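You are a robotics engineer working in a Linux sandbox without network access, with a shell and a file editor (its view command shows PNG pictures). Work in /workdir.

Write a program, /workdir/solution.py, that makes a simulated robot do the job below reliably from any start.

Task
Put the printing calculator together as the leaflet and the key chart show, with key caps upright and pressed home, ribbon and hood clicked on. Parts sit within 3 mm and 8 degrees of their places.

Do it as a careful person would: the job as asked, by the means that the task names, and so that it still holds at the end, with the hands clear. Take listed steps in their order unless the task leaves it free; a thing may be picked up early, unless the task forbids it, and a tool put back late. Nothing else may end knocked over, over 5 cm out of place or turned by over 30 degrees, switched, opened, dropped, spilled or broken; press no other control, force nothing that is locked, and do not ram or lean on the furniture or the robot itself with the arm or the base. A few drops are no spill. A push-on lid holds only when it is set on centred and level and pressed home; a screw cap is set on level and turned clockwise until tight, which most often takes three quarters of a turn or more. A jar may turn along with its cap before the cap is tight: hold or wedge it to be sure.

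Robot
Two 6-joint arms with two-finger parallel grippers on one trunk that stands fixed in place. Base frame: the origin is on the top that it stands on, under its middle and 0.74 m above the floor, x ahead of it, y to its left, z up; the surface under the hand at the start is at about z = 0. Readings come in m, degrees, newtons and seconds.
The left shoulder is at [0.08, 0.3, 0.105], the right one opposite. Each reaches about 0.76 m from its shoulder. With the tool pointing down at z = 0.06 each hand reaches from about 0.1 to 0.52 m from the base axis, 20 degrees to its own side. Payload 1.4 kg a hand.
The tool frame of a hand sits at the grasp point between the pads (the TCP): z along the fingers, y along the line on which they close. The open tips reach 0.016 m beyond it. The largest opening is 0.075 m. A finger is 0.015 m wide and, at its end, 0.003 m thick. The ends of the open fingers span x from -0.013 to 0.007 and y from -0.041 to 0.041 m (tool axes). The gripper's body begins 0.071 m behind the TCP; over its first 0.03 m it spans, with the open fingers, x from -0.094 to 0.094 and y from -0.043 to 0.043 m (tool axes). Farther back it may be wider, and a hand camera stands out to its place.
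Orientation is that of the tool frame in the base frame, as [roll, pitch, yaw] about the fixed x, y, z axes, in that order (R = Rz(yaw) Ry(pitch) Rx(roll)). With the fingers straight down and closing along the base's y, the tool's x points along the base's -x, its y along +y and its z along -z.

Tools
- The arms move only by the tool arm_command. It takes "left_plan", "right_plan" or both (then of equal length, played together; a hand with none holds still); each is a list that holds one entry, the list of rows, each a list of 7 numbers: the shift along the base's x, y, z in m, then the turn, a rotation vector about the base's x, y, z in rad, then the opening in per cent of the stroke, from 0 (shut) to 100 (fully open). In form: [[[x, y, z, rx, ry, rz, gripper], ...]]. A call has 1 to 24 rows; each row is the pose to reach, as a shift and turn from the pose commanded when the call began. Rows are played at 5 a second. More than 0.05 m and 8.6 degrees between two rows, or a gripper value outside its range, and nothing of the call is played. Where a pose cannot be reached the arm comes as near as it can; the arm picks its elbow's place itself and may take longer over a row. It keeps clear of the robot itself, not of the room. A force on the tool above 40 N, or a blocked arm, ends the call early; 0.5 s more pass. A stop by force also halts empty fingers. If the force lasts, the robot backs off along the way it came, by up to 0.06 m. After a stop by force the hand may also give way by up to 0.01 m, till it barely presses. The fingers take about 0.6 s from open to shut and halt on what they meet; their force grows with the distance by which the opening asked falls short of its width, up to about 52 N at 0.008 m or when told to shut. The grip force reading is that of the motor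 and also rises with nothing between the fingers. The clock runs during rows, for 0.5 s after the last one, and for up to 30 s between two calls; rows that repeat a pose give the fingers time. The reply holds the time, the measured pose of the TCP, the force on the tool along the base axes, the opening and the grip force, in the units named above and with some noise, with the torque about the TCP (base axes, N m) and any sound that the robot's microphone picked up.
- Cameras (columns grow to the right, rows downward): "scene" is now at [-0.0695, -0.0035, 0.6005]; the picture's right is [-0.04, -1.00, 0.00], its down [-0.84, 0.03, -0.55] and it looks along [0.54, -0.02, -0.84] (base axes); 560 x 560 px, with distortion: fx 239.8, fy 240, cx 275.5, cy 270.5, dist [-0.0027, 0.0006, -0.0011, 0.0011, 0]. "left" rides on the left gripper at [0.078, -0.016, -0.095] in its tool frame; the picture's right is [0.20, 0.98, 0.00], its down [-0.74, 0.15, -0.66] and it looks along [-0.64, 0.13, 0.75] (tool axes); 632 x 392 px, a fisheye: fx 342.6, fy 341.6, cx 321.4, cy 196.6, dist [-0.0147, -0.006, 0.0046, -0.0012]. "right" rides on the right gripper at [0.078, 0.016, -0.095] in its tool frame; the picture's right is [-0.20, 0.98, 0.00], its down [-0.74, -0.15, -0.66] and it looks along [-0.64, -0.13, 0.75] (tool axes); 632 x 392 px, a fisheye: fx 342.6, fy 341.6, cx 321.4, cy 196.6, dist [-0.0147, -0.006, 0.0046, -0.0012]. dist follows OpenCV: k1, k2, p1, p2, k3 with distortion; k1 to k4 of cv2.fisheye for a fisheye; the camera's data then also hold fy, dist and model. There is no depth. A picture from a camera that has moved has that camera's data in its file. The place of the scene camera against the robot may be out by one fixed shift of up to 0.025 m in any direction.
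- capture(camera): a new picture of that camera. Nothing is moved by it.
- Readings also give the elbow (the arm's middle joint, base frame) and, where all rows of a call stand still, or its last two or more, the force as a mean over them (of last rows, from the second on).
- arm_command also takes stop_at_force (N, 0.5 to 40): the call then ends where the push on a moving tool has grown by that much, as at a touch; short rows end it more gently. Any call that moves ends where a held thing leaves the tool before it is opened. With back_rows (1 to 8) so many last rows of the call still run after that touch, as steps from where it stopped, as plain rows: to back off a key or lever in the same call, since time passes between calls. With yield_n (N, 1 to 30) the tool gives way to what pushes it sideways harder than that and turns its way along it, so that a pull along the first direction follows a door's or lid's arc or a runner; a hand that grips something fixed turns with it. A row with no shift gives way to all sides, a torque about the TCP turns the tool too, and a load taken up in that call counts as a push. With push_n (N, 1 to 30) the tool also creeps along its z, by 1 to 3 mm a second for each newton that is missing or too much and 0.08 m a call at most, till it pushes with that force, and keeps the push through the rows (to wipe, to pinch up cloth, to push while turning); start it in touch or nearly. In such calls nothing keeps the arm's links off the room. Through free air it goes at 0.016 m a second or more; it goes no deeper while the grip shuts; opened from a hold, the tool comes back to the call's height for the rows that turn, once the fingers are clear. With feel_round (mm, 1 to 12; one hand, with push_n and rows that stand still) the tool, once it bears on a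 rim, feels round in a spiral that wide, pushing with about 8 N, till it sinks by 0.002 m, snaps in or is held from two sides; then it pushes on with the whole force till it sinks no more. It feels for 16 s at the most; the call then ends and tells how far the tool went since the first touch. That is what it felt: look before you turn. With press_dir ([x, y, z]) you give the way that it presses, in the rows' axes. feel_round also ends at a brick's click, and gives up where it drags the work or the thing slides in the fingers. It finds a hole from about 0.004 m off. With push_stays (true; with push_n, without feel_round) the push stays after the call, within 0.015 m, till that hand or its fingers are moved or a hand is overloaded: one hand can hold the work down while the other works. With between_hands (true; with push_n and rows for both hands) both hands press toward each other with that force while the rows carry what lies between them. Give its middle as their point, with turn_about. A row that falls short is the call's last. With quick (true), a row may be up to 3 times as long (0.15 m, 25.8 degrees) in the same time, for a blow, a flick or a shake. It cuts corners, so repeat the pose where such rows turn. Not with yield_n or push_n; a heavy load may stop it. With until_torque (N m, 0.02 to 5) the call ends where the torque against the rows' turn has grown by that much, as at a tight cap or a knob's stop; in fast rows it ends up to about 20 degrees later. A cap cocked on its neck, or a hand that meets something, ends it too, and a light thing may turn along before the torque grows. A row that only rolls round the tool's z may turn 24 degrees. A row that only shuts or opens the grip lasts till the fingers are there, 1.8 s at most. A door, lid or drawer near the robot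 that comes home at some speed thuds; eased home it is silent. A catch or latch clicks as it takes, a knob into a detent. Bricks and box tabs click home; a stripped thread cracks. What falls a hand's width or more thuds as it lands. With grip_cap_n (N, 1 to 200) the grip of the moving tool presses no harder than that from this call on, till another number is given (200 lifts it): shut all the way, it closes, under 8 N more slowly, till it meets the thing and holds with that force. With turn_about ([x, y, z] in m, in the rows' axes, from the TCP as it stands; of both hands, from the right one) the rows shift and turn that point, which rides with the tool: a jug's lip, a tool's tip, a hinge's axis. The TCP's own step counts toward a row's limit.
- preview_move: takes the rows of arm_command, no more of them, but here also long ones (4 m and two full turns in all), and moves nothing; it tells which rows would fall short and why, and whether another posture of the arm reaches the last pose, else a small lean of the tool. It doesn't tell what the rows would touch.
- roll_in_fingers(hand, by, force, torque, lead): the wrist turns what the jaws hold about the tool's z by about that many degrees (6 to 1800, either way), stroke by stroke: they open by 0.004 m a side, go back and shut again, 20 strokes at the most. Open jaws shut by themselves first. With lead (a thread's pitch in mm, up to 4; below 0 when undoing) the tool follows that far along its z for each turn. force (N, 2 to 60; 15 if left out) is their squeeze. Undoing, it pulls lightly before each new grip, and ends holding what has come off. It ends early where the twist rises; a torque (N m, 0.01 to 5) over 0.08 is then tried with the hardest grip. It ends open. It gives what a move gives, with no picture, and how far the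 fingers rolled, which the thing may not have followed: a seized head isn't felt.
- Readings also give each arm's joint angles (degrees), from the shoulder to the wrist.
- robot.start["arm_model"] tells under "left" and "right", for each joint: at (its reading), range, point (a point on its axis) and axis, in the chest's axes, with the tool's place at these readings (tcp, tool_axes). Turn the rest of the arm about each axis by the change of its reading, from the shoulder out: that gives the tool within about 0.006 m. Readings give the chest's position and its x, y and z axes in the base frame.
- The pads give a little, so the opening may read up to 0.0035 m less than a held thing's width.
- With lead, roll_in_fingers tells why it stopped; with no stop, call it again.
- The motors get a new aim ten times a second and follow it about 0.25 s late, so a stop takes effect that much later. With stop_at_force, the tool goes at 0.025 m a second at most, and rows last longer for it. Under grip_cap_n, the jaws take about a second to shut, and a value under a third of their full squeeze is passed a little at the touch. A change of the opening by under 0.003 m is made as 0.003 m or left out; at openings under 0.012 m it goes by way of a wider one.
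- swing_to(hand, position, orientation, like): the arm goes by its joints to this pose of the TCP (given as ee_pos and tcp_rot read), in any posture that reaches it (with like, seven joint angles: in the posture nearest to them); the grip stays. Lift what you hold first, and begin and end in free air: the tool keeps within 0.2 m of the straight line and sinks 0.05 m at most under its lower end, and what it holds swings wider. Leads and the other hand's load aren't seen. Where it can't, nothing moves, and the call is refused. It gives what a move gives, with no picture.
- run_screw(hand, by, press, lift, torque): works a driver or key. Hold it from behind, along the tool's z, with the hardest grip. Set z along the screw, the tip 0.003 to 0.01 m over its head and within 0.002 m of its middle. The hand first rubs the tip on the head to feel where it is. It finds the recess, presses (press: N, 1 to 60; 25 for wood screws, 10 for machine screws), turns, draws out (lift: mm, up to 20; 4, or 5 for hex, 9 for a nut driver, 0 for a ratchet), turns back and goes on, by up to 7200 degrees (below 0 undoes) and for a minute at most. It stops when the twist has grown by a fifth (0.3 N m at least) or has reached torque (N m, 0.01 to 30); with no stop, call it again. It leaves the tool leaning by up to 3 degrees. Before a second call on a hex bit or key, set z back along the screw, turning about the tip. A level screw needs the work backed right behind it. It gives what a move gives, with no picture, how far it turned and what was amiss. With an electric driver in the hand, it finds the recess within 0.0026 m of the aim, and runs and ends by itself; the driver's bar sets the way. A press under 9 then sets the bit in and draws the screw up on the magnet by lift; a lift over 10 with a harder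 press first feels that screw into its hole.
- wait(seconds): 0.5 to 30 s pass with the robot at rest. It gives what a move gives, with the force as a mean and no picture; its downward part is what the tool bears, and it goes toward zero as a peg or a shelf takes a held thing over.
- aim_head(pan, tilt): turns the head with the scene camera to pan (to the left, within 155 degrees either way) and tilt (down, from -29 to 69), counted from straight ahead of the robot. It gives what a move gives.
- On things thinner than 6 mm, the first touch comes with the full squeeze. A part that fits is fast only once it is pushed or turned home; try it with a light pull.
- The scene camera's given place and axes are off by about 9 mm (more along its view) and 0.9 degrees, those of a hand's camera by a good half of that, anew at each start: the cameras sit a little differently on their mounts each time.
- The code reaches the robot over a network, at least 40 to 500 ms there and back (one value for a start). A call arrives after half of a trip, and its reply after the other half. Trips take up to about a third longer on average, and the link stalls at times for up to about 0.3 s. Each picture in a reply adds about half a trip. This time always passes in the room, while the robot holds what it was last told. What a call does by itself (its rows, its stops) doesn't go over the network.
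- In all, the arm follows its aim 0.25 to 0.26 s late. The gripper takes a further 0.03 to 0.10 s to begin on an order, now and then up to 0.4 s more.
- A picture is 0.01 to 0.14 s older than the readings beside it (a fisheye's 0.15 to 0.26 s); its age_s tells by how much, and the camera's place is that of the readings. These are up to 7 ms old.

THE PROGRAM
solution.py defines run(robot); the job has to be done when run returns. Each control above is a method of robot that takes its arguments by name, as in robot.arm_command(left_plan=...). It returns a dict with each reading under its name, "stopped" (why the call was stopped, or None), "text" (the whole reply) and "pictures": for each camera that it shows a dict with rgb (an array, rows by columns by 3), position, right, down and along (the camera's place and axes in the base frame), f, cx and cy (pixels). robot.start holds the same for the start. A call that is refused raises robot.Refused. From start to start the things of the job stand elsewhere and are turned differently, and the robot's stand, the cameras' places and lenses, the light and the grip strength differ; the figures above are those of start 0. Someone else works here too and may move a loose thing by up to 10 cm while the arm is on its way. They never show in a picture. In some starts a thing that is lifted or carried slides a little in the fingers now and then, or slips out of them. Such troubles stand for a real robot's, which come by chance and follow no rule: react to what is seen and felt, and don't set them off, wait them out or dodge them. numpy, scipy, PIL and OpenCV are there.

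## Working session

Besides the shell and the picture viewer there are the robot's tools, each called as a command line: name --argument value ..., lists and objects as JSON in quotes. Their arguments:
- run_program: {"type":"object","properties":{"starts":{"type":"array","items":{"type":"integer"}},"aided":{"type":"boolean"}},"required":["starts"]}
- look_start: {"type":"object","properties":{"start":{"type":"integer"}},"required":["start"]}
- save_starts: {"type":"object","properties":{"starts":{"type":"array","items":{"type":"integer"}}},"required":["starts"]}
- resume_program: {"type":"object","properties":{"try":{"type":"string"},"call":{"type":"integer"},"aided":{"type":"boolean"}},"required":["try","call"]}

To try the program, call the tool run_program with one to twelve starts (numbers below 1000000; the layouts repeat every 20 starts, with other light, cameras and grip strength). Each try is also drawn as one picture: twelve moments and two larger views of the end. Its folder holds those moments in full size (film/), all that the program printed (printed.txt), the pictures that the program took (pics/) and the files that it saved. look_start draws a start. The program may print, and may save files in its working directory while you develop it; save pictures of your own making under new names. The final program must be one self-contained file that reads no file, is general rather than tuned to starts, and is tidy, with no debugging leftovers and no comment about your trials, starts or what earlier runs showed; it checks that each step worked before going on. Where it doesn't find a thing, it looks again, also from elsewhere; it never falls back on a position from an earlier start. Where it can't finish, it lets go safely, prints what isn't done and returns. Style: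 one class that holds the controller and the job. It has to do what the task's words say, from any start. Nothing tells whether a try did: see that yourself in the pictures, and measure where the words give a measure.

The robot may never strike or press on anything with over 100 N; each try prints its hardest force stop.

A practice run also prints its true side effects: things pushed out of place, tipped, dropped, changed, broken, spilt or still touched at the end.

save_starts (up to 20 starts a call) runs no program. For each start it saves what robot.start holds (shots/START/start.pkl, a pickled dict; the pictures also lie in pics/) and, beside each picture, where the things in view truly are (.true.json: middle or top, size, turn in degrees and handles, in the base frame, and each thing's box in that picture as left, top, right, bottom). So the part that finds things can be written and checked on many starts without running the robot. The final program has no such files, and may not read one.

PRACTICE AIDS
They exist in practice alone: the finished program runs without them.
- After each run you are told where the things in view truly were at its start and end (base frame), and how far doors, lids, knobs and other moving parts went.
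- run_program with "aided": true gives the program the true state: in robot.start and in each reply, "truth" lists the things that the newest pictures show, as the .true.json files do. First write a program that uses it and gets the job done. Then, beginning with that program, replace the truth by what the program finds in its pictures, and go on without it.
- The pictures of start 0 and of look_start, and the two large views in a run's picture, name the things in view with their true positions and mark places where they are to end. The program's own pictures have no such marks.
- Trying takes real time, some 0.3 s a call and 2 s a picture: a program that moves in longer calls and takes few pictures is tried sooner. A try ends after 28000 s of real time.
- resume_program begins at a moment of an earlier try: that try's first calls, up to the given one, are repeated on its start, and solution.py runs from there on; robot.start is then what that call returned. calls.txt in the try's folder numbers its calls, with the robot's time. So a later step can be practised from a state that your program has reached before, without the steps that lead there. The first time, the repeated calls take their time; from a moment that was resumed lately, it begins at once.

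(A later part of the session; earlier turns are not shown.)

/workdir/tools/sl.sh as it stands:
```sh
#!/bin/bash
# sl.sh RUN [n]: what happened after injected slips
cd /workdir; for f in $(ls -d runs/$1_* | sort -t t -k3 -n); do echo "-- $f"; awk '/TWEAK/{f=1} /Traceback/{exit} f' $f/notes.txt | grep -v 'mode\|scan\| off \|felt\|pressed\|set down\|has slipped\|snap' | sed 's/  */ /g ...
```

```bash
cd /workdir && ls && wc -l src/*.py && tools/sl.sh 032 | head -200
```

```text
__pycache__
pics
runs
scratch
shots
solution.py
src
start0
tools
  167 src/a_geometry.py
  198 src/b_vision.py
  212 src/c_shapes.py
  234 src/d_spot.py
  727 src/e_job.py
 1538 total
-- runs/032_start1
56 TWEAK slip ribbon carry 0.26
60 suspects [([-65, -275, 8], [-73, -268, 20], 3), ([-58, -217, 8], [-58, -217, 20], 2), ([-13, -288, 8], [-13, -288, 20], 2)]
66 tumbled 0.65 1.04 1 [-55.73 -274.38 12.29] [-0.25 0.73 1.42]
68 == plan ribbon r-0/20 41 [-55.63 -274.47 12.26] [0. 0. 1.51]
75 picked q 0.52 0.77 [1.4 0.93 0.19] 55.0
93 sits ribbon True
95 == plan hood r90/10 36 [71.25 -234.61 15.58] [0. 0. -0.12]
103 picked q 0.88 0.92 [-1.59 1.47 0.41] 51.2
114 sits hood True
116 == plan roll r90/10 38 [-11.7 -189.15 28.2 ] [0. 0. -0.16]
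124 picked q 0.76 0.76 [-0.13 0.54 -0. ] 47.8
125 TWEAK slip roll carry 0.84
130 # arm_command None ['right hand out of reach, approached as far as the arm can: row 1 (row 1: joint 4 at its end (1 is at the shoulder); short by 
132 suspects [([91, -7, 91], [75, -5, 107], 3), ([107, 0, 76], [107, 0, 106], 4), ([-8, -187, 26], [-8, -187, 34], 2)]
138 tumbled 0.78 0.92 0 [83.65 -2.01 90.9 ] [26.34 -0.58 14.21]
140 == move roll r90/12 17 [83.65 -2.01 90.9 ] [26.34 -0.58 14.21] tool 104/38 -> 90/12 at [-8.5 -187.47 28. ] left 0
149 picked q 0.64 0.64 [-1. -1.66 0.17] 47.8
156 suspects [([-8, -187, 26], [-8, -187, 34], 2)]
162 tumbled 0.73 0.99 1 [-7.14 -185.02 28.62] [0.21 -0.02 0.53]
164 == plan roll r90/30 37 [-6.55 -185.37 27.72] [0. 0. 0.64]
-- runs/032_start2
43 TWEAK slip ribbon carry 0.27
47 suspects [([-57, -272, 8], [-63, -267, 19], 3), ([-54, -219, 8], [-54, -219, 20], 2), ([-11, -289, 8], [-11, -289, 20], 2), ([-238, -338, 8], [-241
53 tumbled 0.63 1.03 1 [-52.78 -278.54 12.39] [0.03 0.68 -0.81]
58 == plan ribbon r-0/10 38 [-52.3 -278.88 12.02] [0. 0. -0.66]
62 == plan ribbon r-0/20 41 [-18.85 -279.4 13.06] [0. 0. -1.22]
70 tumbled 0.32 0.61 1 [-18.07 -187.55 11.85] [143.98 -89.78 -143.55]
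76 tumbled 0.76 1.03 0 [12.9 -280.97 11.8 ] [-0.14 0.87 -0.92]
78 == move ribbon r-0/0 27 [12.9 -280.97 11.8 ] [-0.14 0.87 -0.92] tool -1/-1 -> -0/0 at [-11.15 -289.11 11.3 ] left 0
87 picked q 0.86 0.86 [-1.95 -1.23 -0.38] 55.2
94 suspects [([-34, -474, 8], [-41, -465, 20], 3), ([-9, -288, 8], [-17, -282, 20], 3)]
100 tumbled 0.03 0.27 1 [-27.2 -504.85 13.04] [-171.95 89.99 -121.48]
106 tumbled 0.79 1.18 1 [-12.18 -290.78 11.68] [-0.04 1.39 0.13]
108 == plan ribbon r-0/30 40 [-12.07 -290.9 11.52] [0. 0. 0.08]
115 picked q 0.65 0.81 [0.26 -0.34 -0.17] 54.9
116 # arm_command None ["right hand out of reach, approached as far as the arm can: row 5 (row 5: the arm would meet the robot's body; short by 0.012 
116 !! set_on the right hand fell short
117 # arm_command None ["right hand out of reach, approached as far as the arm can: row 2 (row 2: the arm would meet the robot's body; short by 0.017 
117 !! set_down the right hand fell short
118 # arm_command None ["right hand out of reach, approached as far as the arm can: row 2 (row 2: the arm would meet the robot's body; short by 0.017 
118 !! set_down the right hand fell short
-- runs/032_start3
42 TWEAK slip ribbon carry 0.96
46 suspects [([-74, -21, 47], [-86, -23, 66], 3), ([-25, 3, 52], [-25, 3, 78], 3)]
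52 tumbled 0.66 0.84 0 [-67.19 -0.73 48.29] [-0.59 3.26 -0.52]
55 == move ribbon r-0/24 15 [-67.19 -0.73 48.29] [-0.59 3.26 -0.52] tool -0/21 -> -0/24 at [-10.32 -288.17 11.3 ] left 0
61 !! pick_up ribbon does not lie between the fingers
63 suspects [([-74, -21, 47], [-86, -23, 66], 3), ([-67, -1, 50], [-67, -1, 66], 3)]
69 tumbled 0.62 0.79 0 [-66.26 -3.24 41.12] [0.37 13.47 0.34]
75 tumbled 0.57 0.73 0 [-65.76 -3.31 39.75] [-0.97 11.12 -0.73]
174 !! approach ribbon is not to be found within reach
-- runs/032_start6
42 TWEAK slip ribbon carry 0.43
46 suspects [([-51, -194, 8], [-58, -191, 20], 3), ([-57, -144, 8], [-57, -144, 20], 2), ([-11, -287, 8], [-11, -287, 20], 2)]
52 tumbled 0.65 1.04 1 [-50.57 -196.38 10.94] [-0.13 1.76 10.04]
54 == plan ribbon r-0/30 40 [-50.92 -196.4 12.01] [0. 0. 10.1]
61 picked q 0.43 0.79 [-0.6 0.01 -0.24] 55.0
72 sits ribbon True
74 == plan hood r90/20 36 [73.43 -233.34 16.49] [0. 0. -0.18]
82 picked q 0.77 0.93 [-0.04 -0.16 0.25] 51.3
93 sits hood True
95 == plan roll r90/20 36 [-9. -187.06 28.86] [0. 0. 0.16]
103 picked q 0.84 0.84 [-0.16 -0.32 -0.29] 47.7
104 TWEAK slip roll carry 0.91
105 # arm_command None ["right hand out of reach, approached as far as the arm can: row 1 (row 1: the arm can't take that pose from this posture; shor
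109 # arm_command None ["right hand out of reach, approached as far as the arm can: row 1 (row 1: the arm can't take that pose from this posture; shor
111 suspects [([99, 4, 75], [63, 1, 110], 5), ([107, 0, 76], [107, 0, 106], 4), ([-7, -188, 26], [-7, -188, 34], 2)]
117 tumbled 0.86 1.00 0 [88.97 3.11 76.27] [-0.48 2.78 -0.72]
119 == move roll l-0/24 7 [88.97 3.11 76.27] [-0.48 2.78 -0.72] tool -1/21 -> -0/36 at [-7.42 -187.93 27.99] left 0
130 picked q 0.63 0.63 [0.4 0.29 0.33] 56.2
137 suspects [([-7, -188, 26], [-7, -188, 34], 2)]
143 tumbled 0.77 1.03 1 [-6.52 -189.38 30.37] [-0.23 0.1 0. ]
-- runs/032_start7
42 TWEAK slip ribbon carry 0.94
46 suspects [([-73, 3, 41], [-86, 3, 65], 4), ([-74, -22, 46], [-84, -22, 65], 3), ([-28, 0, 52], [-28, 0, 72], 3)]
52 tumbled 0.72 0.83 0 [-79.21 -0.02 30.76] [4.84 -9.66 1.26]
59 tumbled 0.63 0.75 0 [-78.34 16.82 31.21] [-12.94 -15. -2.26]
66 tumbled 0.85 0.98 0 [-25.86 23.32 37.7 ] [-173.69 75.69 -174.52]
162 !! approach ribbon is not to be found within reach
-- runs/032_start9
42 TWEAK slip ribbon carry 0.47
46 suspects [([-39, -186, 8], [-46, -185, 20], 3), ([-56, -126, 8], [-56, -126, 20], 2), ([-15, -289, 8], [-15, -289, 20], 2)]
52 tumbled 0.79 1.18 1 [-54.71 -184.97 9.11] [-0.54 2.05 8.12]
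55 == plan ribbon l-0/30 35 [-55.26 -185.31 10.79] [0. 0. 8.15]
62 picked q 0.51 0.76 [-1.46 -0.19 0.29] 54.9
85 sits ribbon True
88 == plan hood r90/30 35 [70.45 -234.89 14.66] [0. 0. -0.14]
92 == plan hood r90/30 31 [80.09 -211.84 12.87] [0. 0. 0.14]
100 picked q 0.81 0.92 [-0.23 -1.32 0.39] 51.3
111 sits hood True
114 == plan roll l-90/5 36 [-11.03 -187.23 28.23] [0. 0. -0.02]
126 picked q 0.84 0.84 [-0.25 -1.3 -0.07] 47.7
127 TWEAK slip roll carry 0.6
131 suspects [([20, 22, 99], [13, 20, 106], 2), ([-61, -1, 72], [-67, -3, 81], 2), ([22, -4, 100], [22, -4, 108], 2), ([-12, -186, 26], [-12, -186, 34
137 tumbled 0.59 0.73 0 [27.85 16.13 90.47] [0.19 -8.59 -0.73]
143 tumbled 0.94 1.08 0 [-63.04 -2.87 69.13] [0.75 7.99 0.4 ]
146 == move roll r90/12 21 [-63.04 -2.87 69.13] [0.75 7.99 0.4 ] tool 90/13 -> 90/12 at [-11.98 -186.49 27.99] left 0
153 picked q 0.88 0.88 [1.06 -1.66 0.14] 47.6
160 suspects [([20, 22, 99], [13, 20, 106], 2), ([-12, -186, 26], [-12, -186, 34], 2)]
166 tumbled 0.47 0.61 0 [48.73 15.86 55.07] [-40.09 8.96 -38.5 ]
```

```bash
cd /workdir && cat src/e_job.py | head -620
```

```text
# ---------------------------------------------------------------- the job

ATTEMPTS = 12
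TRAVEL_HEIGHT = 130.0
SEARCH_VIEWS = [(x, y) for x in (-100, 30, -40, -170) for y in (240, -240, 130, -130, 360, -360, 0)]
REST_SPOTS = [(x, y) for x in (-90, -60, -30, 0, 30) for y in (195, 225, 255, 285, -235, -260, -285)]
QUARTERS = (0, 90, -90, 180)
DOWN = np.array([0.0, 0.0, -1.0, 0.0, 0.0, 0.0])


class Setback(Exception):
    """A step did not work."""


class CalculatorAssembly:
    """Finds the calculator and its loose parts with the cameras and fits the parts one by one."""

    def __init__(self, robot):
        self.robot, self.readings = robot, robot.start
        self.calculator, self.surroundings, self.parts = calculator_model(), room_model(), parts_in_order()
        self.world, self.room, self.sightings = np.eye(4), None, []
        self.scene_frame, self.scene_views = None, []
        self.oriented = self.clicked = False
        self.arms = [Record(hand=hand, side=side, grip=WIDEST, held=None, parked=False, eye=None,
                            chain=chain_of(robot.start['arm_model'][hand], np.array(robot.start['chest position'])),
                            error=np.zeros(len(ERROR_SPREAD)), doubt=np.diag(ERROR_SPREAD ** 2))
                     for hand, side in (('left', 1), ('right', -1))]

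    # ------------------------------------------------------------ what is known

    def opening(self, arm):
        return self.readings[arm.hand + '_opening'] * 1000

    def joints(self, arm):
        return np.radians(self.readings[arm.hand + '_joint angles'])[JOINTS]

    def reading(self, arm):
        """The tool's pose in the base frame, as the motors tell it."""
        position = np.array(self.readings[arm.hand + '_ee_pos']) * 1000
        return shifted(*position) @ turned(*self.readings[arm.hand + '_tcp_rot'])

    def tool(self, arm):
        """Where the tool is believed to be."""
        return inv(self.world) @ stepped(self.reading(arm), error_basis(arm.chain, self.joints(arm)) @ arm.error)

    def aim_for(self, arm, goal):
        """The reading at which the tool will be at the goal, with the joint angles and the room that they leave."""
        joints, _ = solve_joints(arm.chain, self.world @ goal)
        aim = stepped(self.world @ goal, -error_basis(arm.chain, joints) @ arm.error)
        joints, room = solve_joints(arm.chain, aim, joints)
        return Record(pose=aim, joints=joints, room=room)

    def nearer_arm(self, x, y):
        return self.arms[0 if apply(self.world, [x, y, 0])[1] > 0 else 1]

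    def outward(self, arm, T):
        """The level direction from the arm's shoulder to a pose."""
        return unit((T[:3, 3] - apply(inv(self.world), arm.chain.points[0])) * [1, 1, 0])

    def leaning(self, arm, T, degrees):
        """T turned so that what pointed down points that much away from the arm's shoulder."""
        return stepped(T, np.r_[0, 0, 0, np.radians(degrees) * np.cross(self.outward(arm, T), UP)])

    def fitted_parts(self, frame=np.eye(4)):
        return [(part.model, frame @ part.seat) for part in self.parts if part.fitted]

    def fixed_things(self):
        return [(self.surroundings, self.room), (self.calculator, np.eye(4))] + self.fitted_parts()

    def obstacles(self):
        return self.fixed_things() + [(seen.shape.model, seen.pose) for seen in self.sightings if seen.best > 0.7]

    # ------------------------------------------------------------ motion

    def rows(self, arm, steps):
        rows = [[*map(float, step[:3] / 1000), *map(float, step[3:]), arm.grip / WIDEST * 100] for step in steps]
        return {arm.hand + '_plan': [rows]}

    def command(self, arm, steps, **options):
        """Plays steps from the pose last commanded, and attends to what is heard and felt meanwhile."""
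        self.readings = self.robot.arm_command(**self.rows(arm, steps), **options)
        arm.parked, hold, text = False, arm.held, self.readings['text']
        if 'snap' in text or 'pop' in text:
            self.clicked = text.rfind('snap') > text.rfind('pop')
        if hold and self.opening(arm) < hold.width - 5:
            arm.held, hold.part.last_seen = None, self.tool(arm) @ hold.in_hand
            raise Setback(f'{hold.part.name} has slipped out of the fingers')
        if self.readings['stopped']:
            raise Setback(self.readings['stopped'])

    def set_grip(self, arm, opening, squeeze=200):
        arm.grip = min(opening, WIDEST)
        self.command(arm, [np.zeros(6)] * 4, grip_cap_n=squeeze)

    def move(self, arm, *goals, pace=35.0):
        """Takes the tool along straight lines through the goals."""
        path = [self.reading(arm)]
        for goal in goals:
            path += line(path[-1], self.aim_for(arm, goal).pose, pace)
        for first in range(0, len(path) - 1, 23):
            steps = [step_between(path[first], T) for T in path[first + 1:first + 24]]
            self.command(arm, steps + steps[-1:])
            distance, angle = gap_between(self.reading(arm), stepped(path[first], steps[-1]))
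            if 'out of reach' in self.readings['text'] and (distance > 20 or angle > 5):
                raise Setback(f'the {arm.hand} hand fell short')

    def halfway(self, arm, start, end):
        """The pose between two others; a wide turn goes round the way that the joints allow."""
        middle = stepped(start, step_between(start, end) / 2)
        first, last = self.aim_for(arm, start).joints, self.aim_for(arm, end).joints
        if gap_between(start, end)[1] > 120 or np.degrees(abs(last - first)[-1]) > 120:
            middle[:3, :3] = (inv(self.world) @ forward(arm.chain, (first + last) / 2)[0])[:3, :3]
        return middle

    def within_reach(self, arm, goal):
        """The goal, leaning outward as far as the wrist needs to get there; or None."""
        goals = (self.leaning(arm, goal, lean) for lean in range(0, 45, 4))
        return next((T for T in goals if self.aim_for(arm, T).room > 5), None)

    def route(self, arm, goal):
        """Poses that lead up, across above everything on the table, and down to the goal."""
        start, end = (shifted(z=max(0, TRAVEL_HEIGHT - T[2, 3])) @ T for T in (self.tool(arm), goal))
        tops = [self.within_reach(arm, T) for T in (start, self.halfway(arm, start, end), end)]
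        return [T for T in tops if T is not None] + [goal]

    def travel(self, arm, goal):
        self.move(arm, *self.route(arm, goal))

    def carry(self, arm, goal):
        """Takes a held part across along its lane, no higher than it must go, so that a fall would do little harm."""
        hold, start, scene = arm.held, self.tool(arm), self.obstacles()
        points = np.vstack([hand_points(hold.width), apply(hold.in_hand, hold.shape.model.points)])
        tallest = max([2 * p.half[2] for p in self.parts if not p.fitted and p is not hold.part] + [8])

        def lift_over(T):
            least = max(0, TRAY_FLOOR + tallest + 10 - apply(T, points)[:, 2].min())
            lifts = least + np.arange(0, 100, 5)
            return next((h for h in lifts if clearance(apply(T, points) + h * UP, scene) > 9), lifts[-1])

        corners = [shifted(x=min(0, hold.part.lane - (T @ hold.in_hand)[0, 3]), z=min(0, start[2, 3] - T[2, 3])) @ T
                   for T in (start, self.halfway(arm, start, goal), goal)]
        path = [start] + [T for a, b in zip([start] + corners, corners + [goal]) for T in line(a, b, 20)]
        lifts = [lift_over(T) for T in path]
        path = [shifted(z=max(lifts[max(0, k - 1):k + 2])) @ T for k, T in enumerate(path)]
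        self.move(arm, *[T for T in (self.within_reach(arm, T) for T in path) if T is not None], goal, pace=25)

    def can_go(self, arm, goal):
        """Whether the arm gets to the goal, and a little nearer, without meeting the robot's own body."""
        self.make_way_for(arm)
        goals = self.route(arm, shifted(z=40) @ goal) + [shifted(*-6 * self.outward(arm, goal)) @ goal]
        steps = [step_between(self.reading(arm), self.aim_for(arm, T).pose) for T in goals]
        return 'fall short' not in self.robot.preview_move(**self.rows(arm, steps))['text']

    def rise(self, arm, height):
        self.move(arm, shifted(z=height) @ self.tool(arm), pace=12)

    def creep(self, arm, step, lift):
        """A small exact step: it ends by way of a lift, where a fading wiggle takes the stiction out of the joints."""
        wiggle = forward(arm.chain, self.joints(arm))[1] @ np.radians([1.2, 0, 0, 0, 1.5, 1.5])
        top = step - lift * DOWN
        steps = [-0.7 * max(top[2], 0) * DOWN]
        steps += [top + wiggle * share for share in (1, 1, -0.8, -0.8, 0.6, 0.6, -0.4, -0.4, 0.25, 0.25, -0.12)]
        self.command(arm, steps + [step - lift * share * DOWN for share in np.linspace(0.9, 0, 11) ** 1.3] + [step])

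    def push_down(self, arm, force):
        """Pushes straight down and eases off again: each soft joint is wound up by just its share of the load."""
        joints = self.joints(arm)
        T, J = forward(arm.chain, joints)
        windup = J.T @ (force * DOWN) / JOINT_STIFFNESS
        shares = (0.2, 0.4, 0.6, 0.8, 0.9, 1, 1, 1, 1, 0.75, 0.5, 0.25, 0, 0)
        self.command(arm, [step_between(T, forward(arm.chain, joints + share * windup)[0]) for share in shares])

    def park(self, arm):
        if not arm.parked:
            self.travel(arm, inv(self.world) @ shifted(260, 420 * arm.side, 150) @ downward(lean=10))
            arm.parked = True

    def make_way_for(self, arm):
        for other in self.arms:
            if other is not arm:
                self.park(other)

    # ------------------------------------------------------------ seeing

    def picture(self, camera):
        return view_of(self.robot.capture(camera=camera)['pictures'][camera])

    def look(self, arm):
        """A picture from the hand, with the calculator's frame and the fingers placed in the camera."""
        view = self.picture(arm.hand)
        view.frame = arm.eye @ inv(self.tool(arm))
        view.hiding = [(hand_model(self.opening(arm)), arm.eye)]
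        return view

    def find_calculator(self):
        """Places the calculator's frame roughly, from the scene camera."""
        for arm in self.arms:
            self.park(arm)
        for tilt in (57, 50, 64):
            self.robot.aim_head(pan=0, tilt=tilt)
            view = self.picture('scene')
            ahead = inv(view.read) @ shifted(350)
            starts = [T for yaw in spread(30, 6) for T in search(view, self.calculator, ahead @ turned(z=yaw), around(
                ahead, spread(150, 6), spread(240, 6), yaw=[yaw]), count=2, blur=1.5)]
            found = best_of(fit(view, self.calculator, T, self.fitted_parts(T), (40, 40, 15, 0.004, 0.004, 0.1), (5, 3))
                            for T in starts)
            if found.share > 0.55:
                self.move_frame(inv(self.world) @ view.read @ found.pose)
                self.room = np.eye(4) if self.room is None else self.room
                self.scene_frame, self.scene_views = found.pose, self.scene_views or [view]
                return
        raise Setback('the calculator is not to be seen')

    def move_frame(self, T):
        """Lets the calculator's frame follow the calculator, which is found at T."""
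        T = shifted(*T[:2, 3]) @ turned(z=heading(T))
        self.world, self.room = self.world @ T, None if self.room is None else inv(T) @ self.room
        for sighting in self.sightings:
            sighting.pose = inv(T) @ sighting.pose

    def calibrate_eye(self, arm):
        """Finds how the hand's camera sits on its mount, from the fingers in its picture."""
        nominal = inv(camera_mount(arm.side))
        shifts = twists(grid(spread(21, 1.5), spread(21, 1.5), spread(20, 4), [0], [0], [0])) @ nominal
        view, opening = view_of(self.robot.start['pictures'][arm.hand]), self.robot.start[arm.hand + '_opening'] * 1000
        for height in (150, 120, 90, None):
            hand = hand_model(opening)
            found = best_of(fit(view, hand, T, slack=(6, 6, 6, 0.01, 0.01, 0.01), prior=nominal, reaches=(8, 4, 3))
                            for T in search(view, hand, nominal, shifts, blur=3))
            if found.share > 0.6:
                arm.eye = found.pose
                return
            if height:
                self.travel(arm, shifted(-60, 240 * arm.side, height) @ downward(lean=20))
                view, opening = self.picture(arm.hand), self.opening(arm)
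        raise Setback(f'the {arm.hand} camera does not show the fingers')

    def register(self, view, doubt=8):
        """Lines the view's frame up with the calculator, if it shows; a big correction needs a good match."""
        hiding, wide = view.hiding + self.fitted_parts(view.frame), doubt > 10
        shifts = spread(doubt, 3 if wide else 2)
        guesses = around(view.frame, shifts, shifts, *((spread(12, 6), spread(2, 2)) if wide else ()))
        found = best_of(fit(view, self.calculator, T, hiding, reaches=(8, 5, 3))
                        for T in search(view, self.calculator, view.frame, guesses, hiding, 6 if wide else 2, 2.5))
        distance, angle = gap_between(inv(view.frame), inv(found.pose))
        share, count = (0.35, 80) if distance < 5.5 and angle < 2 else (0.55, 150)
        if found.share < share or found.count < count:
            return False
        view.frame = found.pose
        return True

    def learn(self, arm, view):
        """Learns the arm's errors from a registered view; a jump means that the calculator has moved."""
        tool = inv(view.frame) @ arm.eye
        distance, angle = gap_between(self.tool(arm), tool)
        if self.oriented and (distance > 7 or angle > 2.5):
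            self.move_frame(self.tool(arm) @ inv(tool))
        H = error_basis(arm.chain, self.joints(arm))
        surprise = step_between(self.reading(arm), self.world @ tool) - H @ arm.error
        gain = arm.doubt @ H.T @ np.linalg.inv(H @ arm.doubt @ H.T + np.diag(np.repeat([0.8, 0.003], 3) ** 2))
        arm.error, arm.doubt = arm.error + gain @ surprise, arm.doubt - gain @ H @ arm.doubt

    def look_near(self, arm):
        """A picture from the hand that is lined up with the calculator if the hand is near it."""
        view, (x, y) = self.look(arm), self.tool(arm)[:2, 3]
        if abs(x) < 150 and abs(y) < 125 and self.register(view):
            self.learn(arm, view)
        view.room = view.frame @ self.room
        view.hiding += [(self.calculator, view.frame), *self.fitted_parts(view.frame)]
        return view

    def calibrate_arm(self, arm):
        """Looks at the calculator from several sides to learn where the hand truly is."""
        seen = 0
        arm.error, arm.doubt = np.zeros(len(ERROR_SPREAD)), np.diag(ERROR_SPREAD ** 2)
        for x, y, yaw in ((-80, 70, 0), (-40, 0, 0), (-50, 40, -80), (-110, 30, -20), (-60, 110, -50), (-100, 0, 0)):
            goal = self.within_reach(arm, shifted(x, y * arm.side, TRAVEL_HEIGHT) @ downward(yaw * arm.side))
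< truncated lines 278-355 >
...n None

    def views_of(self, place):
        """Pictures of a place from two sides, from close by."""
        views, scene, arm = [], self.obstacles(), self.nearer_arm(*place[:2])
        for yaws in ((0, 20, -20), (-75, 75, -50, 50), (50, -50)):
            goals = (self.leaning(arm, shifted(*place), lean) @ shifted(z=height) @ downward(yaw * arm.side, 10)
                     for lean, yaw, height in grid((0, -10, 12, 24, 36), yaws, (60, 85, 110)))
            goal = next((T for T in goals if len(views) < 2 and self.aim_for(arm, T).room > 5
                         and clearance(apply(T, hand_points(0)), scene) > 10 and self.can_go(arm, T)), None)
            if goal is not None:
                arm.grip = 0
                self.travel(arm, goal)
                views.append(self.look_near(arm))
        return views

    def suspects(self, part):
        """Runs of places where the part may have got to: what is new to the scene camera, and where it has been."""
        for arm in self.arms:
            self.park(arm)
        view, scene, last = self.picture('scene'), self.fixed_things(), part.last_seen[:3, 3]
        view.frame = self.scene_frame
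        found = [(score, resting_places(inv(view.frame)[:3, 3], sight, part, scene))
                 for score, sight in novelties(view, self.scene_views, part)]
        for place in [last] + [apply(self.room, [*spot, 0]) for spot in part.home]:
            if all(norm(places[:, :2] - place[:2], axis=1).min() > 6 for _, places in found):
                found.append((0.1, resting_places(place + 100 * UP, -UP, part, scene)))
        found.sort(key=lambda new: norm(new[1][0][:2] - last[:2]) / 400 - new[0])
        return [places for _, places in found if norm(places[0][:2] - last[:2]) < (350 if part.rolls else 220)][:5]

    def check_suspect(self, part, places):
        """Takes a close look at something that may be the part, tumbled; returns a hold to set it down better."""
        views = self.views_of(places.mean(0) + (part.half.max() - 8) * UP)
        found = tumbled_pose(views, part, places) if len(views) > 1 else None
        if found is None or found.share < 0.62 or clearance(found.pose[None, :3, 3], self.fixed_things()) < 2.5:
            return None
        for view in views:
            for seen in self.scan(view, [Record(pose=found.pose, shape=part)]):
                standing = found.flat or seen.matches.get(part.name, [0])[0] < seen.best
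                if standing and seen.best > 0.7 and gap_between(seen.pose, found.pose)[0] < 8:
                    return None
        self.forget(found.pose)
        hold = self.plan_setting_down(part, found.shape, found.pose)
        if hold:
            self.hover_over(hold)
        return hold

    def follow_sightings(self, part):
        for _ in range(3):
            sighting = self.likeliest(part)
            yield sighting and self.check_sighting(part, sighting)

    def search_for(self, part):
        """Looks for the part ever more widely, and yields what each look comes to: a hold, or None."""
        if not part.disturbed:
            yield from self.follow_sightings(part)
        for places in self.suspects(part) if part.last_seen is not None else ():
            yield self.check_suspect(part, places)
            yield from self.follow_sightings(part)
        for place in sorted(SEARCH_VIEWS, key=lambda place: part.last_seen is not None
                            and norm(part.last_seen[:2, 3] - place)):
            self.survey(*place)
            yield from self.follow_sightings(part)

    def approach(self, part):
        """Finds the part, wherever and however it lies, and returns a hold with the open hand above it."""
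        for hold in filter(None, self.search_for(part)):
            return hold
        part.searches, self.oriented = part.searches + 1, False
        raise Setback(f'{part.name} is not to be found within reach')

    # ------------------------------------------------------------ planning

    def ease(self, arm, T):
        """A score for how easily the arm gets to a tool pose from above."""
        room = min(self.aim_for(arm, shifted(z=height) @ T).room for height in (0, 45))
        return min(room, 10) / 2 if room > 2 else -np.inf

    def holds_on(self, part, shape, source, yaws, leans, tips):
        """The ways in which either arm may take a part, or its stand-in, with its camera in sight of it."""
        scene = self.obstacles()
        for grasp, width, awkward in grasps_on(shape, yaws, leans, tips):
            T = source @ grasp
            free, spare = max((freedom(T, (width - 2, width + spare / 2, width + spare), scene) + spare / 3, spare)
                              for spare in (24, 16, 10))
            for arm in self.arms if T[2, 2] < -0.78 and np.isfinite(free) else ():
                sight_line = np.linspace((T @ inv(arm.eye))[:3, 3], source[:3, 3], 12)[:-1]
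                again = sum(hand == arm.hand and gap_between(grasp, tried)[1] < 8 for hand, tried in part.tried)
                merit = free + self.ease(arm, T) - awkward - 4 * again + 2 * (arm.side * source[1, 3] > 0)
                if np.isfinite(merit) and clearance(sight_line, scene) > 2:
                    yield Record(part=part, shape=shape, arm=arm, source=source, grasp=grasp, width=width,
                                 spare=spare, merit=merit, slid=False)

    def best_hold(self, holds):
        """Of holds with their targets, the first one that keeps clear of the robot's body; or None."""
        return next((hold for hold in islice(holds, 60)
                     if all(self.can_go(hold.arm, T @ hold.grasp) for T in (hold.source, hold.target))), None)

    def plan_fitting(self, part, source):
        """A hold that suits both where the part stands and its seat."""
        yaws, scene = (90, -90) if part.rolls else QUARTERS, self.obstacles()
        holds = list(self.holds_on(part, part, source, yaws, (0, 5, 10, 20, 30), [part.tips, part.tips + 2]))
        for hold in holds:
            hold.target, T = part.seat, part.seat @ hold.grasp
            hold.merit += self.ease(hold.arm, T) + freedom(T, (hold.width - 2, hold.width + 7), scene)
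        return self.best_hold(by_merit(holds))

    def find_room(self, hold):
        """Moves the hold's target to a spot on a tray that has room for the part and the hand, if there is one."""
        part, scene = hold.part, self.obstacles()
        others = np.vstack([apply(T, model.points) for model, T in scene])
        spots = sorted(REST_SPOTS, key=lambda spot: norm(apply(self.room, [*spot, 0]) - hold.source[:3, 3]))
        spots = part.home + spots if part.half.max() > 26 else spots
        targets = (shifted(*apply(self.room, [*spot, TRAY_FLOOR])) @ hold.target for spot in spots)
        for target in islice((T for T in targets if clearance(others, [(hold.shape.model, T)], 25) > 20), 12):
            T = target @ hold.grasp
            if self.ease(hold.arm, T) > 2 and freedom(T, (hold.width, hold.width + 24), scene) > 6:
                hold.target = target
                return True
        return False

    def plan_setting_down(self, part, shape, source):
        """A hold that brings the part to a free spot on a tray, and nearer to upright and straight than it is."""
        plans, (grasp_lean, end_lean) = [], (96, 48) if part.rolls else (48, 36)
        for hold in self.holds_on(part, shape, source, QUARTERS, spread(grasp_lean, 12), [part.tips, part.tips + 4]):
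            for turn in grid((0, 90, -90), spread(end_lean, 12)):
                target = pose((downward(*turn) @ inv(hold.grasp))[:3, :3])
                target[2, 3] = -apply(target, shape.model.solids[0].corners)[:, 2].min()
                plans.append(Record(**{**vars(hold), 'target': target, 'merit': hold.merit - work_left(shape, target)}))
        return self.best_hold(filter(self.find_room, by_merit(plans)[:500]))

    # ------------------------------------------------------------ picking up and setting down

    def reach_down(self, arm, goal, pace):
        push = self.readings[arm.hand + '_ft_force'][2]
        self.move(arm, goal, pace=pace)
        if self.readings[arm.hand + '_ft_force'][2] > max(push, 0) + 9:
            raise Setback(f'the {arm.hand} hand has come down on something')

    def straddle(self, hold):
        """Lowers the open fingers round the part and centres them by sight; returns what they still miss by."""
        arm, part, shape, source = hold.arm, hold.part, hold.shape, hold.source
        self.reach_down(arm, shifted(z=2 * shape.half[2] + 4) @ source @ hold.grasp, 12)
        for tolerance in (1, 1.3, 1.6, 2):
            self.reach_down(arm, source @ hold.grasp, 8)
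            view = self.look(arm)
            guess = view.frame @ hold.source
            found = locate(view, shape, guess, poses_near(guess, 7), (1.5, 1.5, 1.5, 0.01, 0.01, 0.2))
            if found.share < 0.6 and min(found.share, found.match) < 0.4 or misread(view, shape, found, self.parts):
                raise Setback(f'{part.name} does not lie between the fingers')
            source = inv(view.frame) @ found.pose
            miss = untwist(inv(self.tool(arm)) @ source @ hold.grasp)
            if (np.abs(miss) < tolerance * np.array([2.2, 4, 1.8, 1, 1, 0.08])).all():
                hold.source = source
                return miss
        raise Setback(f'the fingers do not get round {part.name}')

    def pick_up(self, hold):
        arm, part, shape = hold.arm, hold.part, hold.shape
        if not part.disturbed:
            self.scene_views[1:] = [self.picture('scene')]
            part.home = [(inv(self.room) @ hold.source)[:2, 3]]
        part.last_seen, part.disturbed, self.clicked = hold.source, True, False
        try:
            miss = self.straddle(hold)
        except Setback:
            self.rise(arm, 40)
            raise
        hold.in_hand = shifted(z=-part.rides) @ twist(miss * [1, 0, 1, 0, 1, 0]) @ inv(hold.grasp)
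        self.set_grip(arm, 0, part.squeeze)
        if abs(self.opening(arm) - hold.width + 1) > (3 if hold.target is part.seat else 5):
            self.let_go(hold)
            raise Setback(f'{part.name} is askew between the fingers')
        arm.held, gripped = hold, self.opening(arm)
        self.rise(arm, max(20, shape.half[2] + 4))
        if part.rolls and self.opening(arm) < gripped - 0.6:
            self.rise(arm, -10)
            self.let_go(hold)
            raise Setback(f'{part.name} is sliding out of the fingers')

    def let_go(self, hold):
        self.command(hold.arm, [-4 * DOWN] * 3)
        hold.arm.held = None
        self.set_grip(hold.arm, max(hold.width, self.opening(hold.arm)) + 9)
        self.rise(hold.arm, 35)

    def set_down(self, hold, target):
        goal = target @ inv(hold.in_hand)
        self.carry(hold.arm, shifted(z=20) @ goal)
        self.move(hold.arm, shifted(z=-3) @ goal, pace=5)
        hold.part.last_seen = target
        self.let_go(hold)

    # ------------------------------------------------------------ fitting

    def held_pose(self, hold, view):
        """The held part's pose in the camera. A picture tells its bearing well, but hardly its distance."""
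        eye, part = hold.arm.eye, hold.part
        expected = eye @ hold.in_hand
        sight = unit(expected[:3, 3]) @ expected[:3, :3]
        slack = np.diag(np.repeat([4, 0.03], 3) ** 2)
        slack[:3, :3] -= (4 ** 2 - 0.3 ** 2) * np.outer(sight, sight)
        found = locate(view, part, expected, eye @ around(np.eye(4), spread(4, 1)) @ hold.in_hand, slack)
        if found.share + found.match < 1.1 or gap_between(expected, found.pose)[0] > 2:
            depths = spread(9, 1) * max(1, part.half[2] / 12)
            slides = twists(grid(spread(6, 2), [0], depths, [0], np.radians(spread(30, 6)), [0]))
            guesses = eye @ shifted(*PAD) @ slides @ shifted(*-PAD) @ hold.in_hand
            slid = locate(view, part, expected, guesses, (1, 1, 5, 0.1, 0.1, 0.05))
            if slid.share + slid.match > max(0.8, found.share + found.match - 0.1):
                found, hold.in_hand, hold.slid = slid, inv(eye) @ slid.pose, True
        if found.share + found.match < 0.8:
            raise Setback(f'{part.name} is not to be seen between the fingers')
        return found.pose

    def watch(self, hold):
        """A registered view, with the poses of the tool and of the held part against the calculator."""
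        view = self.look(hold.arm)
        held = self.held_pose(hold, view)
        view.hiding.append((hold.part.model, held))
        if not (self.register(view) or self.register(view, 30)):
            self.oriented = False
            raise Setback('the calculator is not where it was')
        view.hiding.pop()
        view.tool, view.part = inv(view.frame) @ hold.arm.eye, inv(view.frame) @ held
        return view

    def feel_depth(self, hold, view):
        """The part stands on its mount's rim: that known height tells how far from the camera it really is."""
        sight = unit((view.part - inv(view.frame))[:3, 3])
        farther = np.clip((hold.part.seat[2, 3] + hold.part.entry - view.part[2, 3]) / sight[2], -4, 4)
        view.part = shifted(*farther * sight) @ view.part
        hold.in_hand, hold.slid = inv(view.tool) @ view.part, False

    def set_on(self, hold):
        """Lines the part up over its mount, lowers it and presses; where it lands on the rim, it tries again."""
        arm, part = hold.arm, hold.part

        def step_to(height):
            return step_between(view.tool, shifted(z=height) @ part.seat @ inv(view.part) @ view.tool)

        def offset():
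            return (view.part - part.seat)[:3, 3]

        self.carry(arm, shifted(z=part.hover + 12) @ part.seat @ inv(hold.in_hand))
        view, level, stalls = self.watch(hold), None, 0
        self.learn(arm, view)
        for attempt in range(14):
            miss = norm(offset()[:2])
            lowering = level is not None or attempt > 0 and miss < 2
            target = (part.gate or -5) if lowering else part.hover
            step = step_to(target) * np.where(DOWN, 1, 1 if miss > 3 else 0.8)
            if level is not None:
                step[2] = target - level
            self.creep(arm, step, part.hover + 10 - target)
            view, level = self.watch(hold), target if lowering else None
            if lowering and part.gate and offset()[2] < part.gate + 4:
                self.command(arm, [step_to(-5) * share for share in np.linspace(0.1, 1, 12)] + [step_to(-5)])
                view, level = self.watch(hold), -5
            if (self.clicked or lowering and offset()[2] < 0.6 * part.entry) and self.press_home(arm, part):
                return
            if lowering and offset()[2] < 0.4 * part.entry and not hold.slid:
                stalls += 1
            elif lowering and not part.gate:
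                self.feel_depth(hold, view)
            if stalls > 1:
                return
```

```bash
cd /workdir && sed -n 276,357p src/e_job.py
```

```text
        for x, y, yaw in ((-80, 70, 0), (-40, 0, 0), (-50, 40, -80), (-110, 30, -20), (-60, 110, -50), (-100, 0, 0)):
            goal = self.within_reach(arm, shifted(x, y * arm.side, TRAVEL_HEIGHT) @ downward(yaw * arm.side))
            if goal is not None and seen < 3:
                self.travel(arm, goal)
                view = self.look(arm)
                if self.register(view, 10 if seen else 54):
                    self.learn(arm, view)
                    seen += 1
        if seen < 2:
            raise Setback(f'the {arm.hand} hand does not see the calculator')

    def orient(self):
        """Finds the calculator, tunes both arms to it and looks over the trays."""
        self.sightings = []
        self.find_calculator()
        for arm in self.arms:
            self.make_way_for(arm)
            if arm.eye is None:
                self.calibrate_eye(arm)
            self.set_grip(arm, WIDEST)
            self.calibrate_arm(arm)
            for x in (-100, -85, -70, -55):
                if self.survey(x, 240 * arm.side):
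                    break
            self.survey(30, 240 * arm.side)
        self.oriented = True

    # ------------------------------------------------------------ finding the parts

    def scan(self, view, expected=()):
        """Notes the loose parts that stand upright in a picture, and returns these sightings."""
        fresh = sightings_in(view, [part for part in self.parts if not part.fitted], expected)
        self.sightings = distinct(fresh + self.sightings)
        return fresh

    def survey(self, x, y):
        """Scans the table from above a place, with the fingers shut and out of the way, if a hand gets there."""
        arm = self.nearer_arm(x, y)
        goal = self.within_reach(arm, shifted(x, y, TRAVEL_HEIGHT) @ downward())
        if goal is None or x > apply(self.room, [BOARD_FOOT, y, 0])[0] - 60 or not self.can_go(arm, goal):
            return False
        arm.grip = 0
        self.travel(arm, goal)
        self.scan(self.look_near(arm))
        return True

    def likeliest(self, part):
        """The sighting that may best be the part, if any may."""
        def odds(s):
            return s.trust - 4 * (s.best - s.matches[part.name][0])
        return max((s for s in self.sightings if part.name in s.matches and odds(s) > 0.2), key=odds, default=None)

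    def forget(self, T):
        self.sightings = [sighting for sighting in self.sightings if gap_between(sighting.pose, T)[0] > 10]

    def upright(self, part, sighting):
        """The part's pose in a sighting; of the turns that look alike, the one next to its turn on the calculator."""
        yaw = heading(sighting.pose) + sighting.matches[part.name][1]
        return shifted(*sighting.pose[:3, 3]) @ turned(z=(yaw + 45) % part.symmetry - 45)

    def hover_over(self, hold):
        self.make_way_for(hold.arm)
        hold.part.tried.append((hold.arm.hand, hold.grasp))
        hold.arm.grip = min(hold.width + hold.spare, WIDEST)
        self.travel(hold.arm, shifted(z=30 + hold.shape.half[2]) @ hold.source @ hold.grasp)
        return self.look_near(hold.arm)

    def check_sighting(self, part, sighting):
        """Brings an open hand above a sighting; returns the hold if it is the part indeed."""
        self.forget(sighting.pose)
        source = part.last_seen = self.upright(part, sighting)
        hold = self.plan_fitting(part, source) or self.plan_setting_down(part, part, source)
        for seen in self.scan(self.hover_over(hold), [sighting]) if hold else ():
            if part.name in seen.matches and seen.matches[part.name][0] == seen.best > 0.62:
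                hold.source = self.upright(part, seen)
                distance, angle = gap_between(source, hold.source)
                if distance < 8 and angle < 12:
                    self.forget(seen.pose)
                    return hold
        return None

    def views_of(self, place):
```

```bash
cd /workdir && sed -n 620,730p src/e_job.py; cat tools/sl.sh tools/mk.sh; cat scratch/slip.py; cat scratch/e7.py
```

```text
                return
        raise Setback(f'{part.name} does not go onto its mount')

    def press_home(self, arm, part):
        for force in (part.press, part.press + 8) if part.press else ():
            self.push_down(arm, force)
            if self.clicked:
                break
        return self.clicked or not part.press

    def press_with_tips(self, hold):
        """Presses on top of a part that stands on its mount, with the fingers shut."""
        arm, part = hold.arm, hold.part
        goal = part.seat @ pose(hold.grasp[:3, :3], part.half[2] * UP) @ shifted(*-TIP)
        self.set_grip(arm, 0)
        self.move(arm, shifted(z=12) @ goal, pace=8)
        self.look_near(arm)
        self.creep(arm, step_between(self.tool(arm), shifted(z=-4) @ goal), 20)
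        self.press_home(arm, part)
        self.rise(arm, 35)

    def sits_right(self, view, part):
        seat = view.frame @ part.seat
        view = Record(**{**vars(view), 'hiding': [thing for thing in view.hiding if thing[0] is not part.model]})
        found = locate(view, part, seat, poses_near(seat, 4), (3, 3, 1, 0.03, 0.03, 0.1))
        distance, angle = gap_between(seat, found.pose)
        return (found.share + found.match > 0.9 and distance < 3 and angle < 8
                and not misread(view, part, found, self.parts))

    def is_in_place(self, part, views):
        """Whether the part shows on its seat, in these views or else from close by."""
        return (any(self.sits_right(view, part) for view in views)
                or any(self.sits_right(view, part) for view in self.views_of(part.seat[:3, 3])))

    def fit_part(self, hold):
        """Puts the held part on, lets go of it, and makes sure that it has clicked and sits as it should."""
        part = hold.part
        try:
            self.set_on(hold)
        except Setback:
            dropped_on = hold.arm.held is None and norm((part.last_seen - part.seat)[:2, 3]) < 8
            if not (self.clicked or dropped_on):
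                raise
        part.last_seen = part.seat
        self.let_go(hold)
        seated = self.is_in_place(part, [self.look_near(hold.arm)])
        if seated and part.press and not self.clicked:
            self.travel(hold.arm, shifted(z=35) @ part.seat @ hold.grasp)
            self.press_with_tips(hold)
            seated = self.clicked and self.is_in_place(part, [self.look_near(hold.arm)])
        part.fitted = seated

    # ------------------------------------------------------------ the whole job

    def attempt(self, step, *arguments):
        """Takes a step that may fail."""
        try:
            step(*arguments)
        except (Setback, self.robot.Refused) as setback:
            print('setback:', setback)

    def free_hands(self):
        for hold in [arm.held for arm in self.arms if arm.held]:
            self.set_down(hold, hold.source)

    def install(self, part):
        """Fetches the part and fits it; where no hold suits its seat, it is set down in a better posture instead."""
        self.free_hands()
        if not self.oriented:
            self.orient()
        hold = self.approach(part)
        self.pick_up(hold)
        if hold.target is part.seat:
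            self.fit_part(hold)
        else:
            self.set_down(hold, hold.target)

    def inspect(self):
        """Looks the calculator over once more; the ribbon is out of sight under the hood."""
        views = self.views_of(np.array([-50.0, 0.0, 60.0]))
        for part in self.parts[1:]:
            if not self.is_in_place(part, views):
                part.fitted, part.last_seen = False, part.seat

    def fit_all(self):
        for part in self.parts:
            for _ in range(ATTEMPTS):
                if not part.fitted and part.searches < 2:
                    self.attempt(self.install, part)
            if not part.fitted:
                raise Setback(f'{part.name} could not be fitted')

    def work(self):
        self.fit_all()
        self.attempt(self.inspect)
        self.fit_all()

    def assemble(self):
        self.attempt(self.work)
        self.attempt(self.free_hands)
        for arm in self.arms:
            self.attempt(self.park, arm)
        missing = [part.name for part in self.parts if not part.fitted]
        print('not done, still to be fitted: ' + ' '.join(missing) if missing else 'the calculator is put together')


def run(robot):
    CalculatorAssembly(robot).assemble()
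#!/bin/bash
# sl.sh RUN [n]: what happened after injected slips
cd /workdir; for f in $(ls -d runs/$1_* | sort -t t -k3 -n); do echo "-- $f"; awk '/TWEAK/{f=1} /Traceback/{exit} f' $f/notes.txt | grep -v 'mode\|scan\| off \|felt\|pressed\|set down\|has slipped\|snap' | sed 's/  */ /g; s/\[ /[/g; s/\.0\([],]\)/\1/g; s/spare.. [0-9]* merit//; s/ spare [0-9]* merit//; s/\(sits [^ ]* [A-Za-z]*\).*/\1/' | cut -c1-150 | head -${2:-20}; done
#!/bin/bash
cd /workdir; for f in src/*.py; do cat $f; [ $f != src/e_job.py ] && printf '\n\n'; done > solution.py; [ $# -gt 0 ] && cat scratch/dev.py "$@" >> solution.py; python -m py_compile solution.py
SLIPS=['ribbon','roll']; STOP='7'; SALT=3; WHERE=['carry']
def tweak(job):
    spy=job.spy; rng=np.random.default_rng(int(spy.start['left_ee_pos'][0]*1e5)+SALT)
    todo=list(SLIPS or rng.choice(list('789-456+123T0'),3,replace=False)); command=job.command
    plan={str(n):(rng.choice(WHERE),rng.uniform(0.2,1)) for n in todo}
    def slipping(arm,steps,**k):
        h=arm.held; by=[f.name for f in traceback.extract_stack()]
        if h and h.part.name in plan and plan[h.part.name][0] in by:
            where,share=plan.pop(h.part.name); n=max(1,int(len(steps)*share*(0.6 if where=='creep' else 1)))
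            rows=job.rows(arm,steps[:n+3] if where=='carry' else steps[:n]+steps[n-1:n]*3); wide=min(100,(h.width+8)/.75)
            for r in rows[arm.hand+'_plan'][0][-3:]: r[6]=wide
            spy.arm_command(**rows); spy.note('TWEAK slip',h.part.name,where,round(share,2))
            spy.arm_command(**{arm.hand+'_plan':[[[0,0,.03,0,0,0,wide]]*2]})
            return command(arm,[np.zeros(6)]*8)
        return command(arm,steps,**k)
    job.command=slipping
    install=job.install
    def stop(part):
        if part.name==STOP or part.searches: raise KeyboardInterrupt
        return install(part)
    job.install=stop
MAXCALLS=450
def body(job):
    notes=open('notes.txt','w'); spy=job.spy
    def note(*a): print(spy.n,*a,file=notes,flush=True)
    spy.note=note
    def wrap(name,after):
        f=getattr(job,name)
        def g(*a,**k):
            try: r=f(*a,**k)
            except Setback as e: note('!!',name,e); raise
            after(r,*a); return r
        setattr(job,name,g)
    V=lambda:spy.views[-1]
    Q=lambda:'q %.2f %.2f'%(V().located.share,V().located.match)
    R=lambda:'reg %.2f %d'%(V().found.share,V().found.count) if hasattr(V(),'found') else 'noreg'
    def yl(T): return '%.0f/%.0f'%(np.degrees(np.arctan2(-T[0,1],T[1,1])),np.degrees(np.arctan2(np.cross(T[:3,1],UP)@T[:3,2],-T[2,2])))
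    def planned(h): return h and f'{h.arm.hand[0]}{yl(h.grasp)} spare {h.spare} merit {h.merit:.0f}'
    wrap('plan_fitting',lambda r,p,s:note('== plan',p.name,planned(r),show(s)))
    wrap('plan_setting_down',lambda r,p,sh,s:note('== move',p.name,planned(r),show(s@sh.turn),r and f'tool {yl(s@r.grasp)} -> {yl(r.target@r.grasp)} at {r.target[:3,3]} left {work_left(sh,r.target):.0f}'))
    wrap('scan',lambda r,*a:note('scan',' '.join('%s:%.2f'%(max(s.matches,key=s.matches.get),s.best) for s in r)))
    wrap('pick_up',lambda r,h:note('picked',Q(),untwist(h.in_hand@h.grasp)[[0,2,4]]*[1,1,57],round(job.opening(h.arm),1)))
    wrap('watch',lambda r,h:note('  off',step_between(h.part.seat,r.part)*K,'inhand',untwist(inv(r.tool)@r.part@h.grasp)[[0,1,2,4]]*[1,1,1,57],Q(),R(),'F',job.readings[h.arm.hand+'_ft_force']))
    wrap('feel_depth',lambda r,h,v:note('  felt',step_between(h.part.seat,v.part)[:3]))
    wrap('press_home',lambda r,a,p:note('  pressed',r)); wrap('press_with_tips',lambda r,h:note('!! tips',job.clicked))
    wrap('creep',lambda r,a,s,l:l>24.5 and note('  mode c'))
    wrap('suspects',lambda r,p:note('suspects',[(x[0].round().tolist(),x[-1].round().tolist(),len(x)) for x in r]))
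    wrap('move_frame',lambda r,T:note('FRAME',show(T)))
    wrap('set_on',lambda *a:0); wrap('approach',lambda *a:0); wrap('set_down',lambda r,h,T:note('set down',T[:3,3]))
    wrap('sits_right',lambda r,v,p:note('seen' if p.fitted else 'sits',p.name,r,step_between(p.seat,inv(v.frame)@LAST[0].pose)*K,'q %.2f %.2f'%(LAST[0].share,LAST[0].match),R()))
    for name,after in (('tumbled_pose',lambda r:note('tumbled %.2f %.2f %d'%(r.share,r.merit,r.flat),show(r.pose@r.shape.turn))),):
        def g(*a,f=globals()[name],after=after): r=f(*a); after(r); return r
        globals()[name]=g
    try: tweak(job); job.assemble()
    except BaseException as e: print('FAILED',repr(e)); note(traceback.format_exc())
def run(robot): spied(robot,body)
def tweak(job): pass
```

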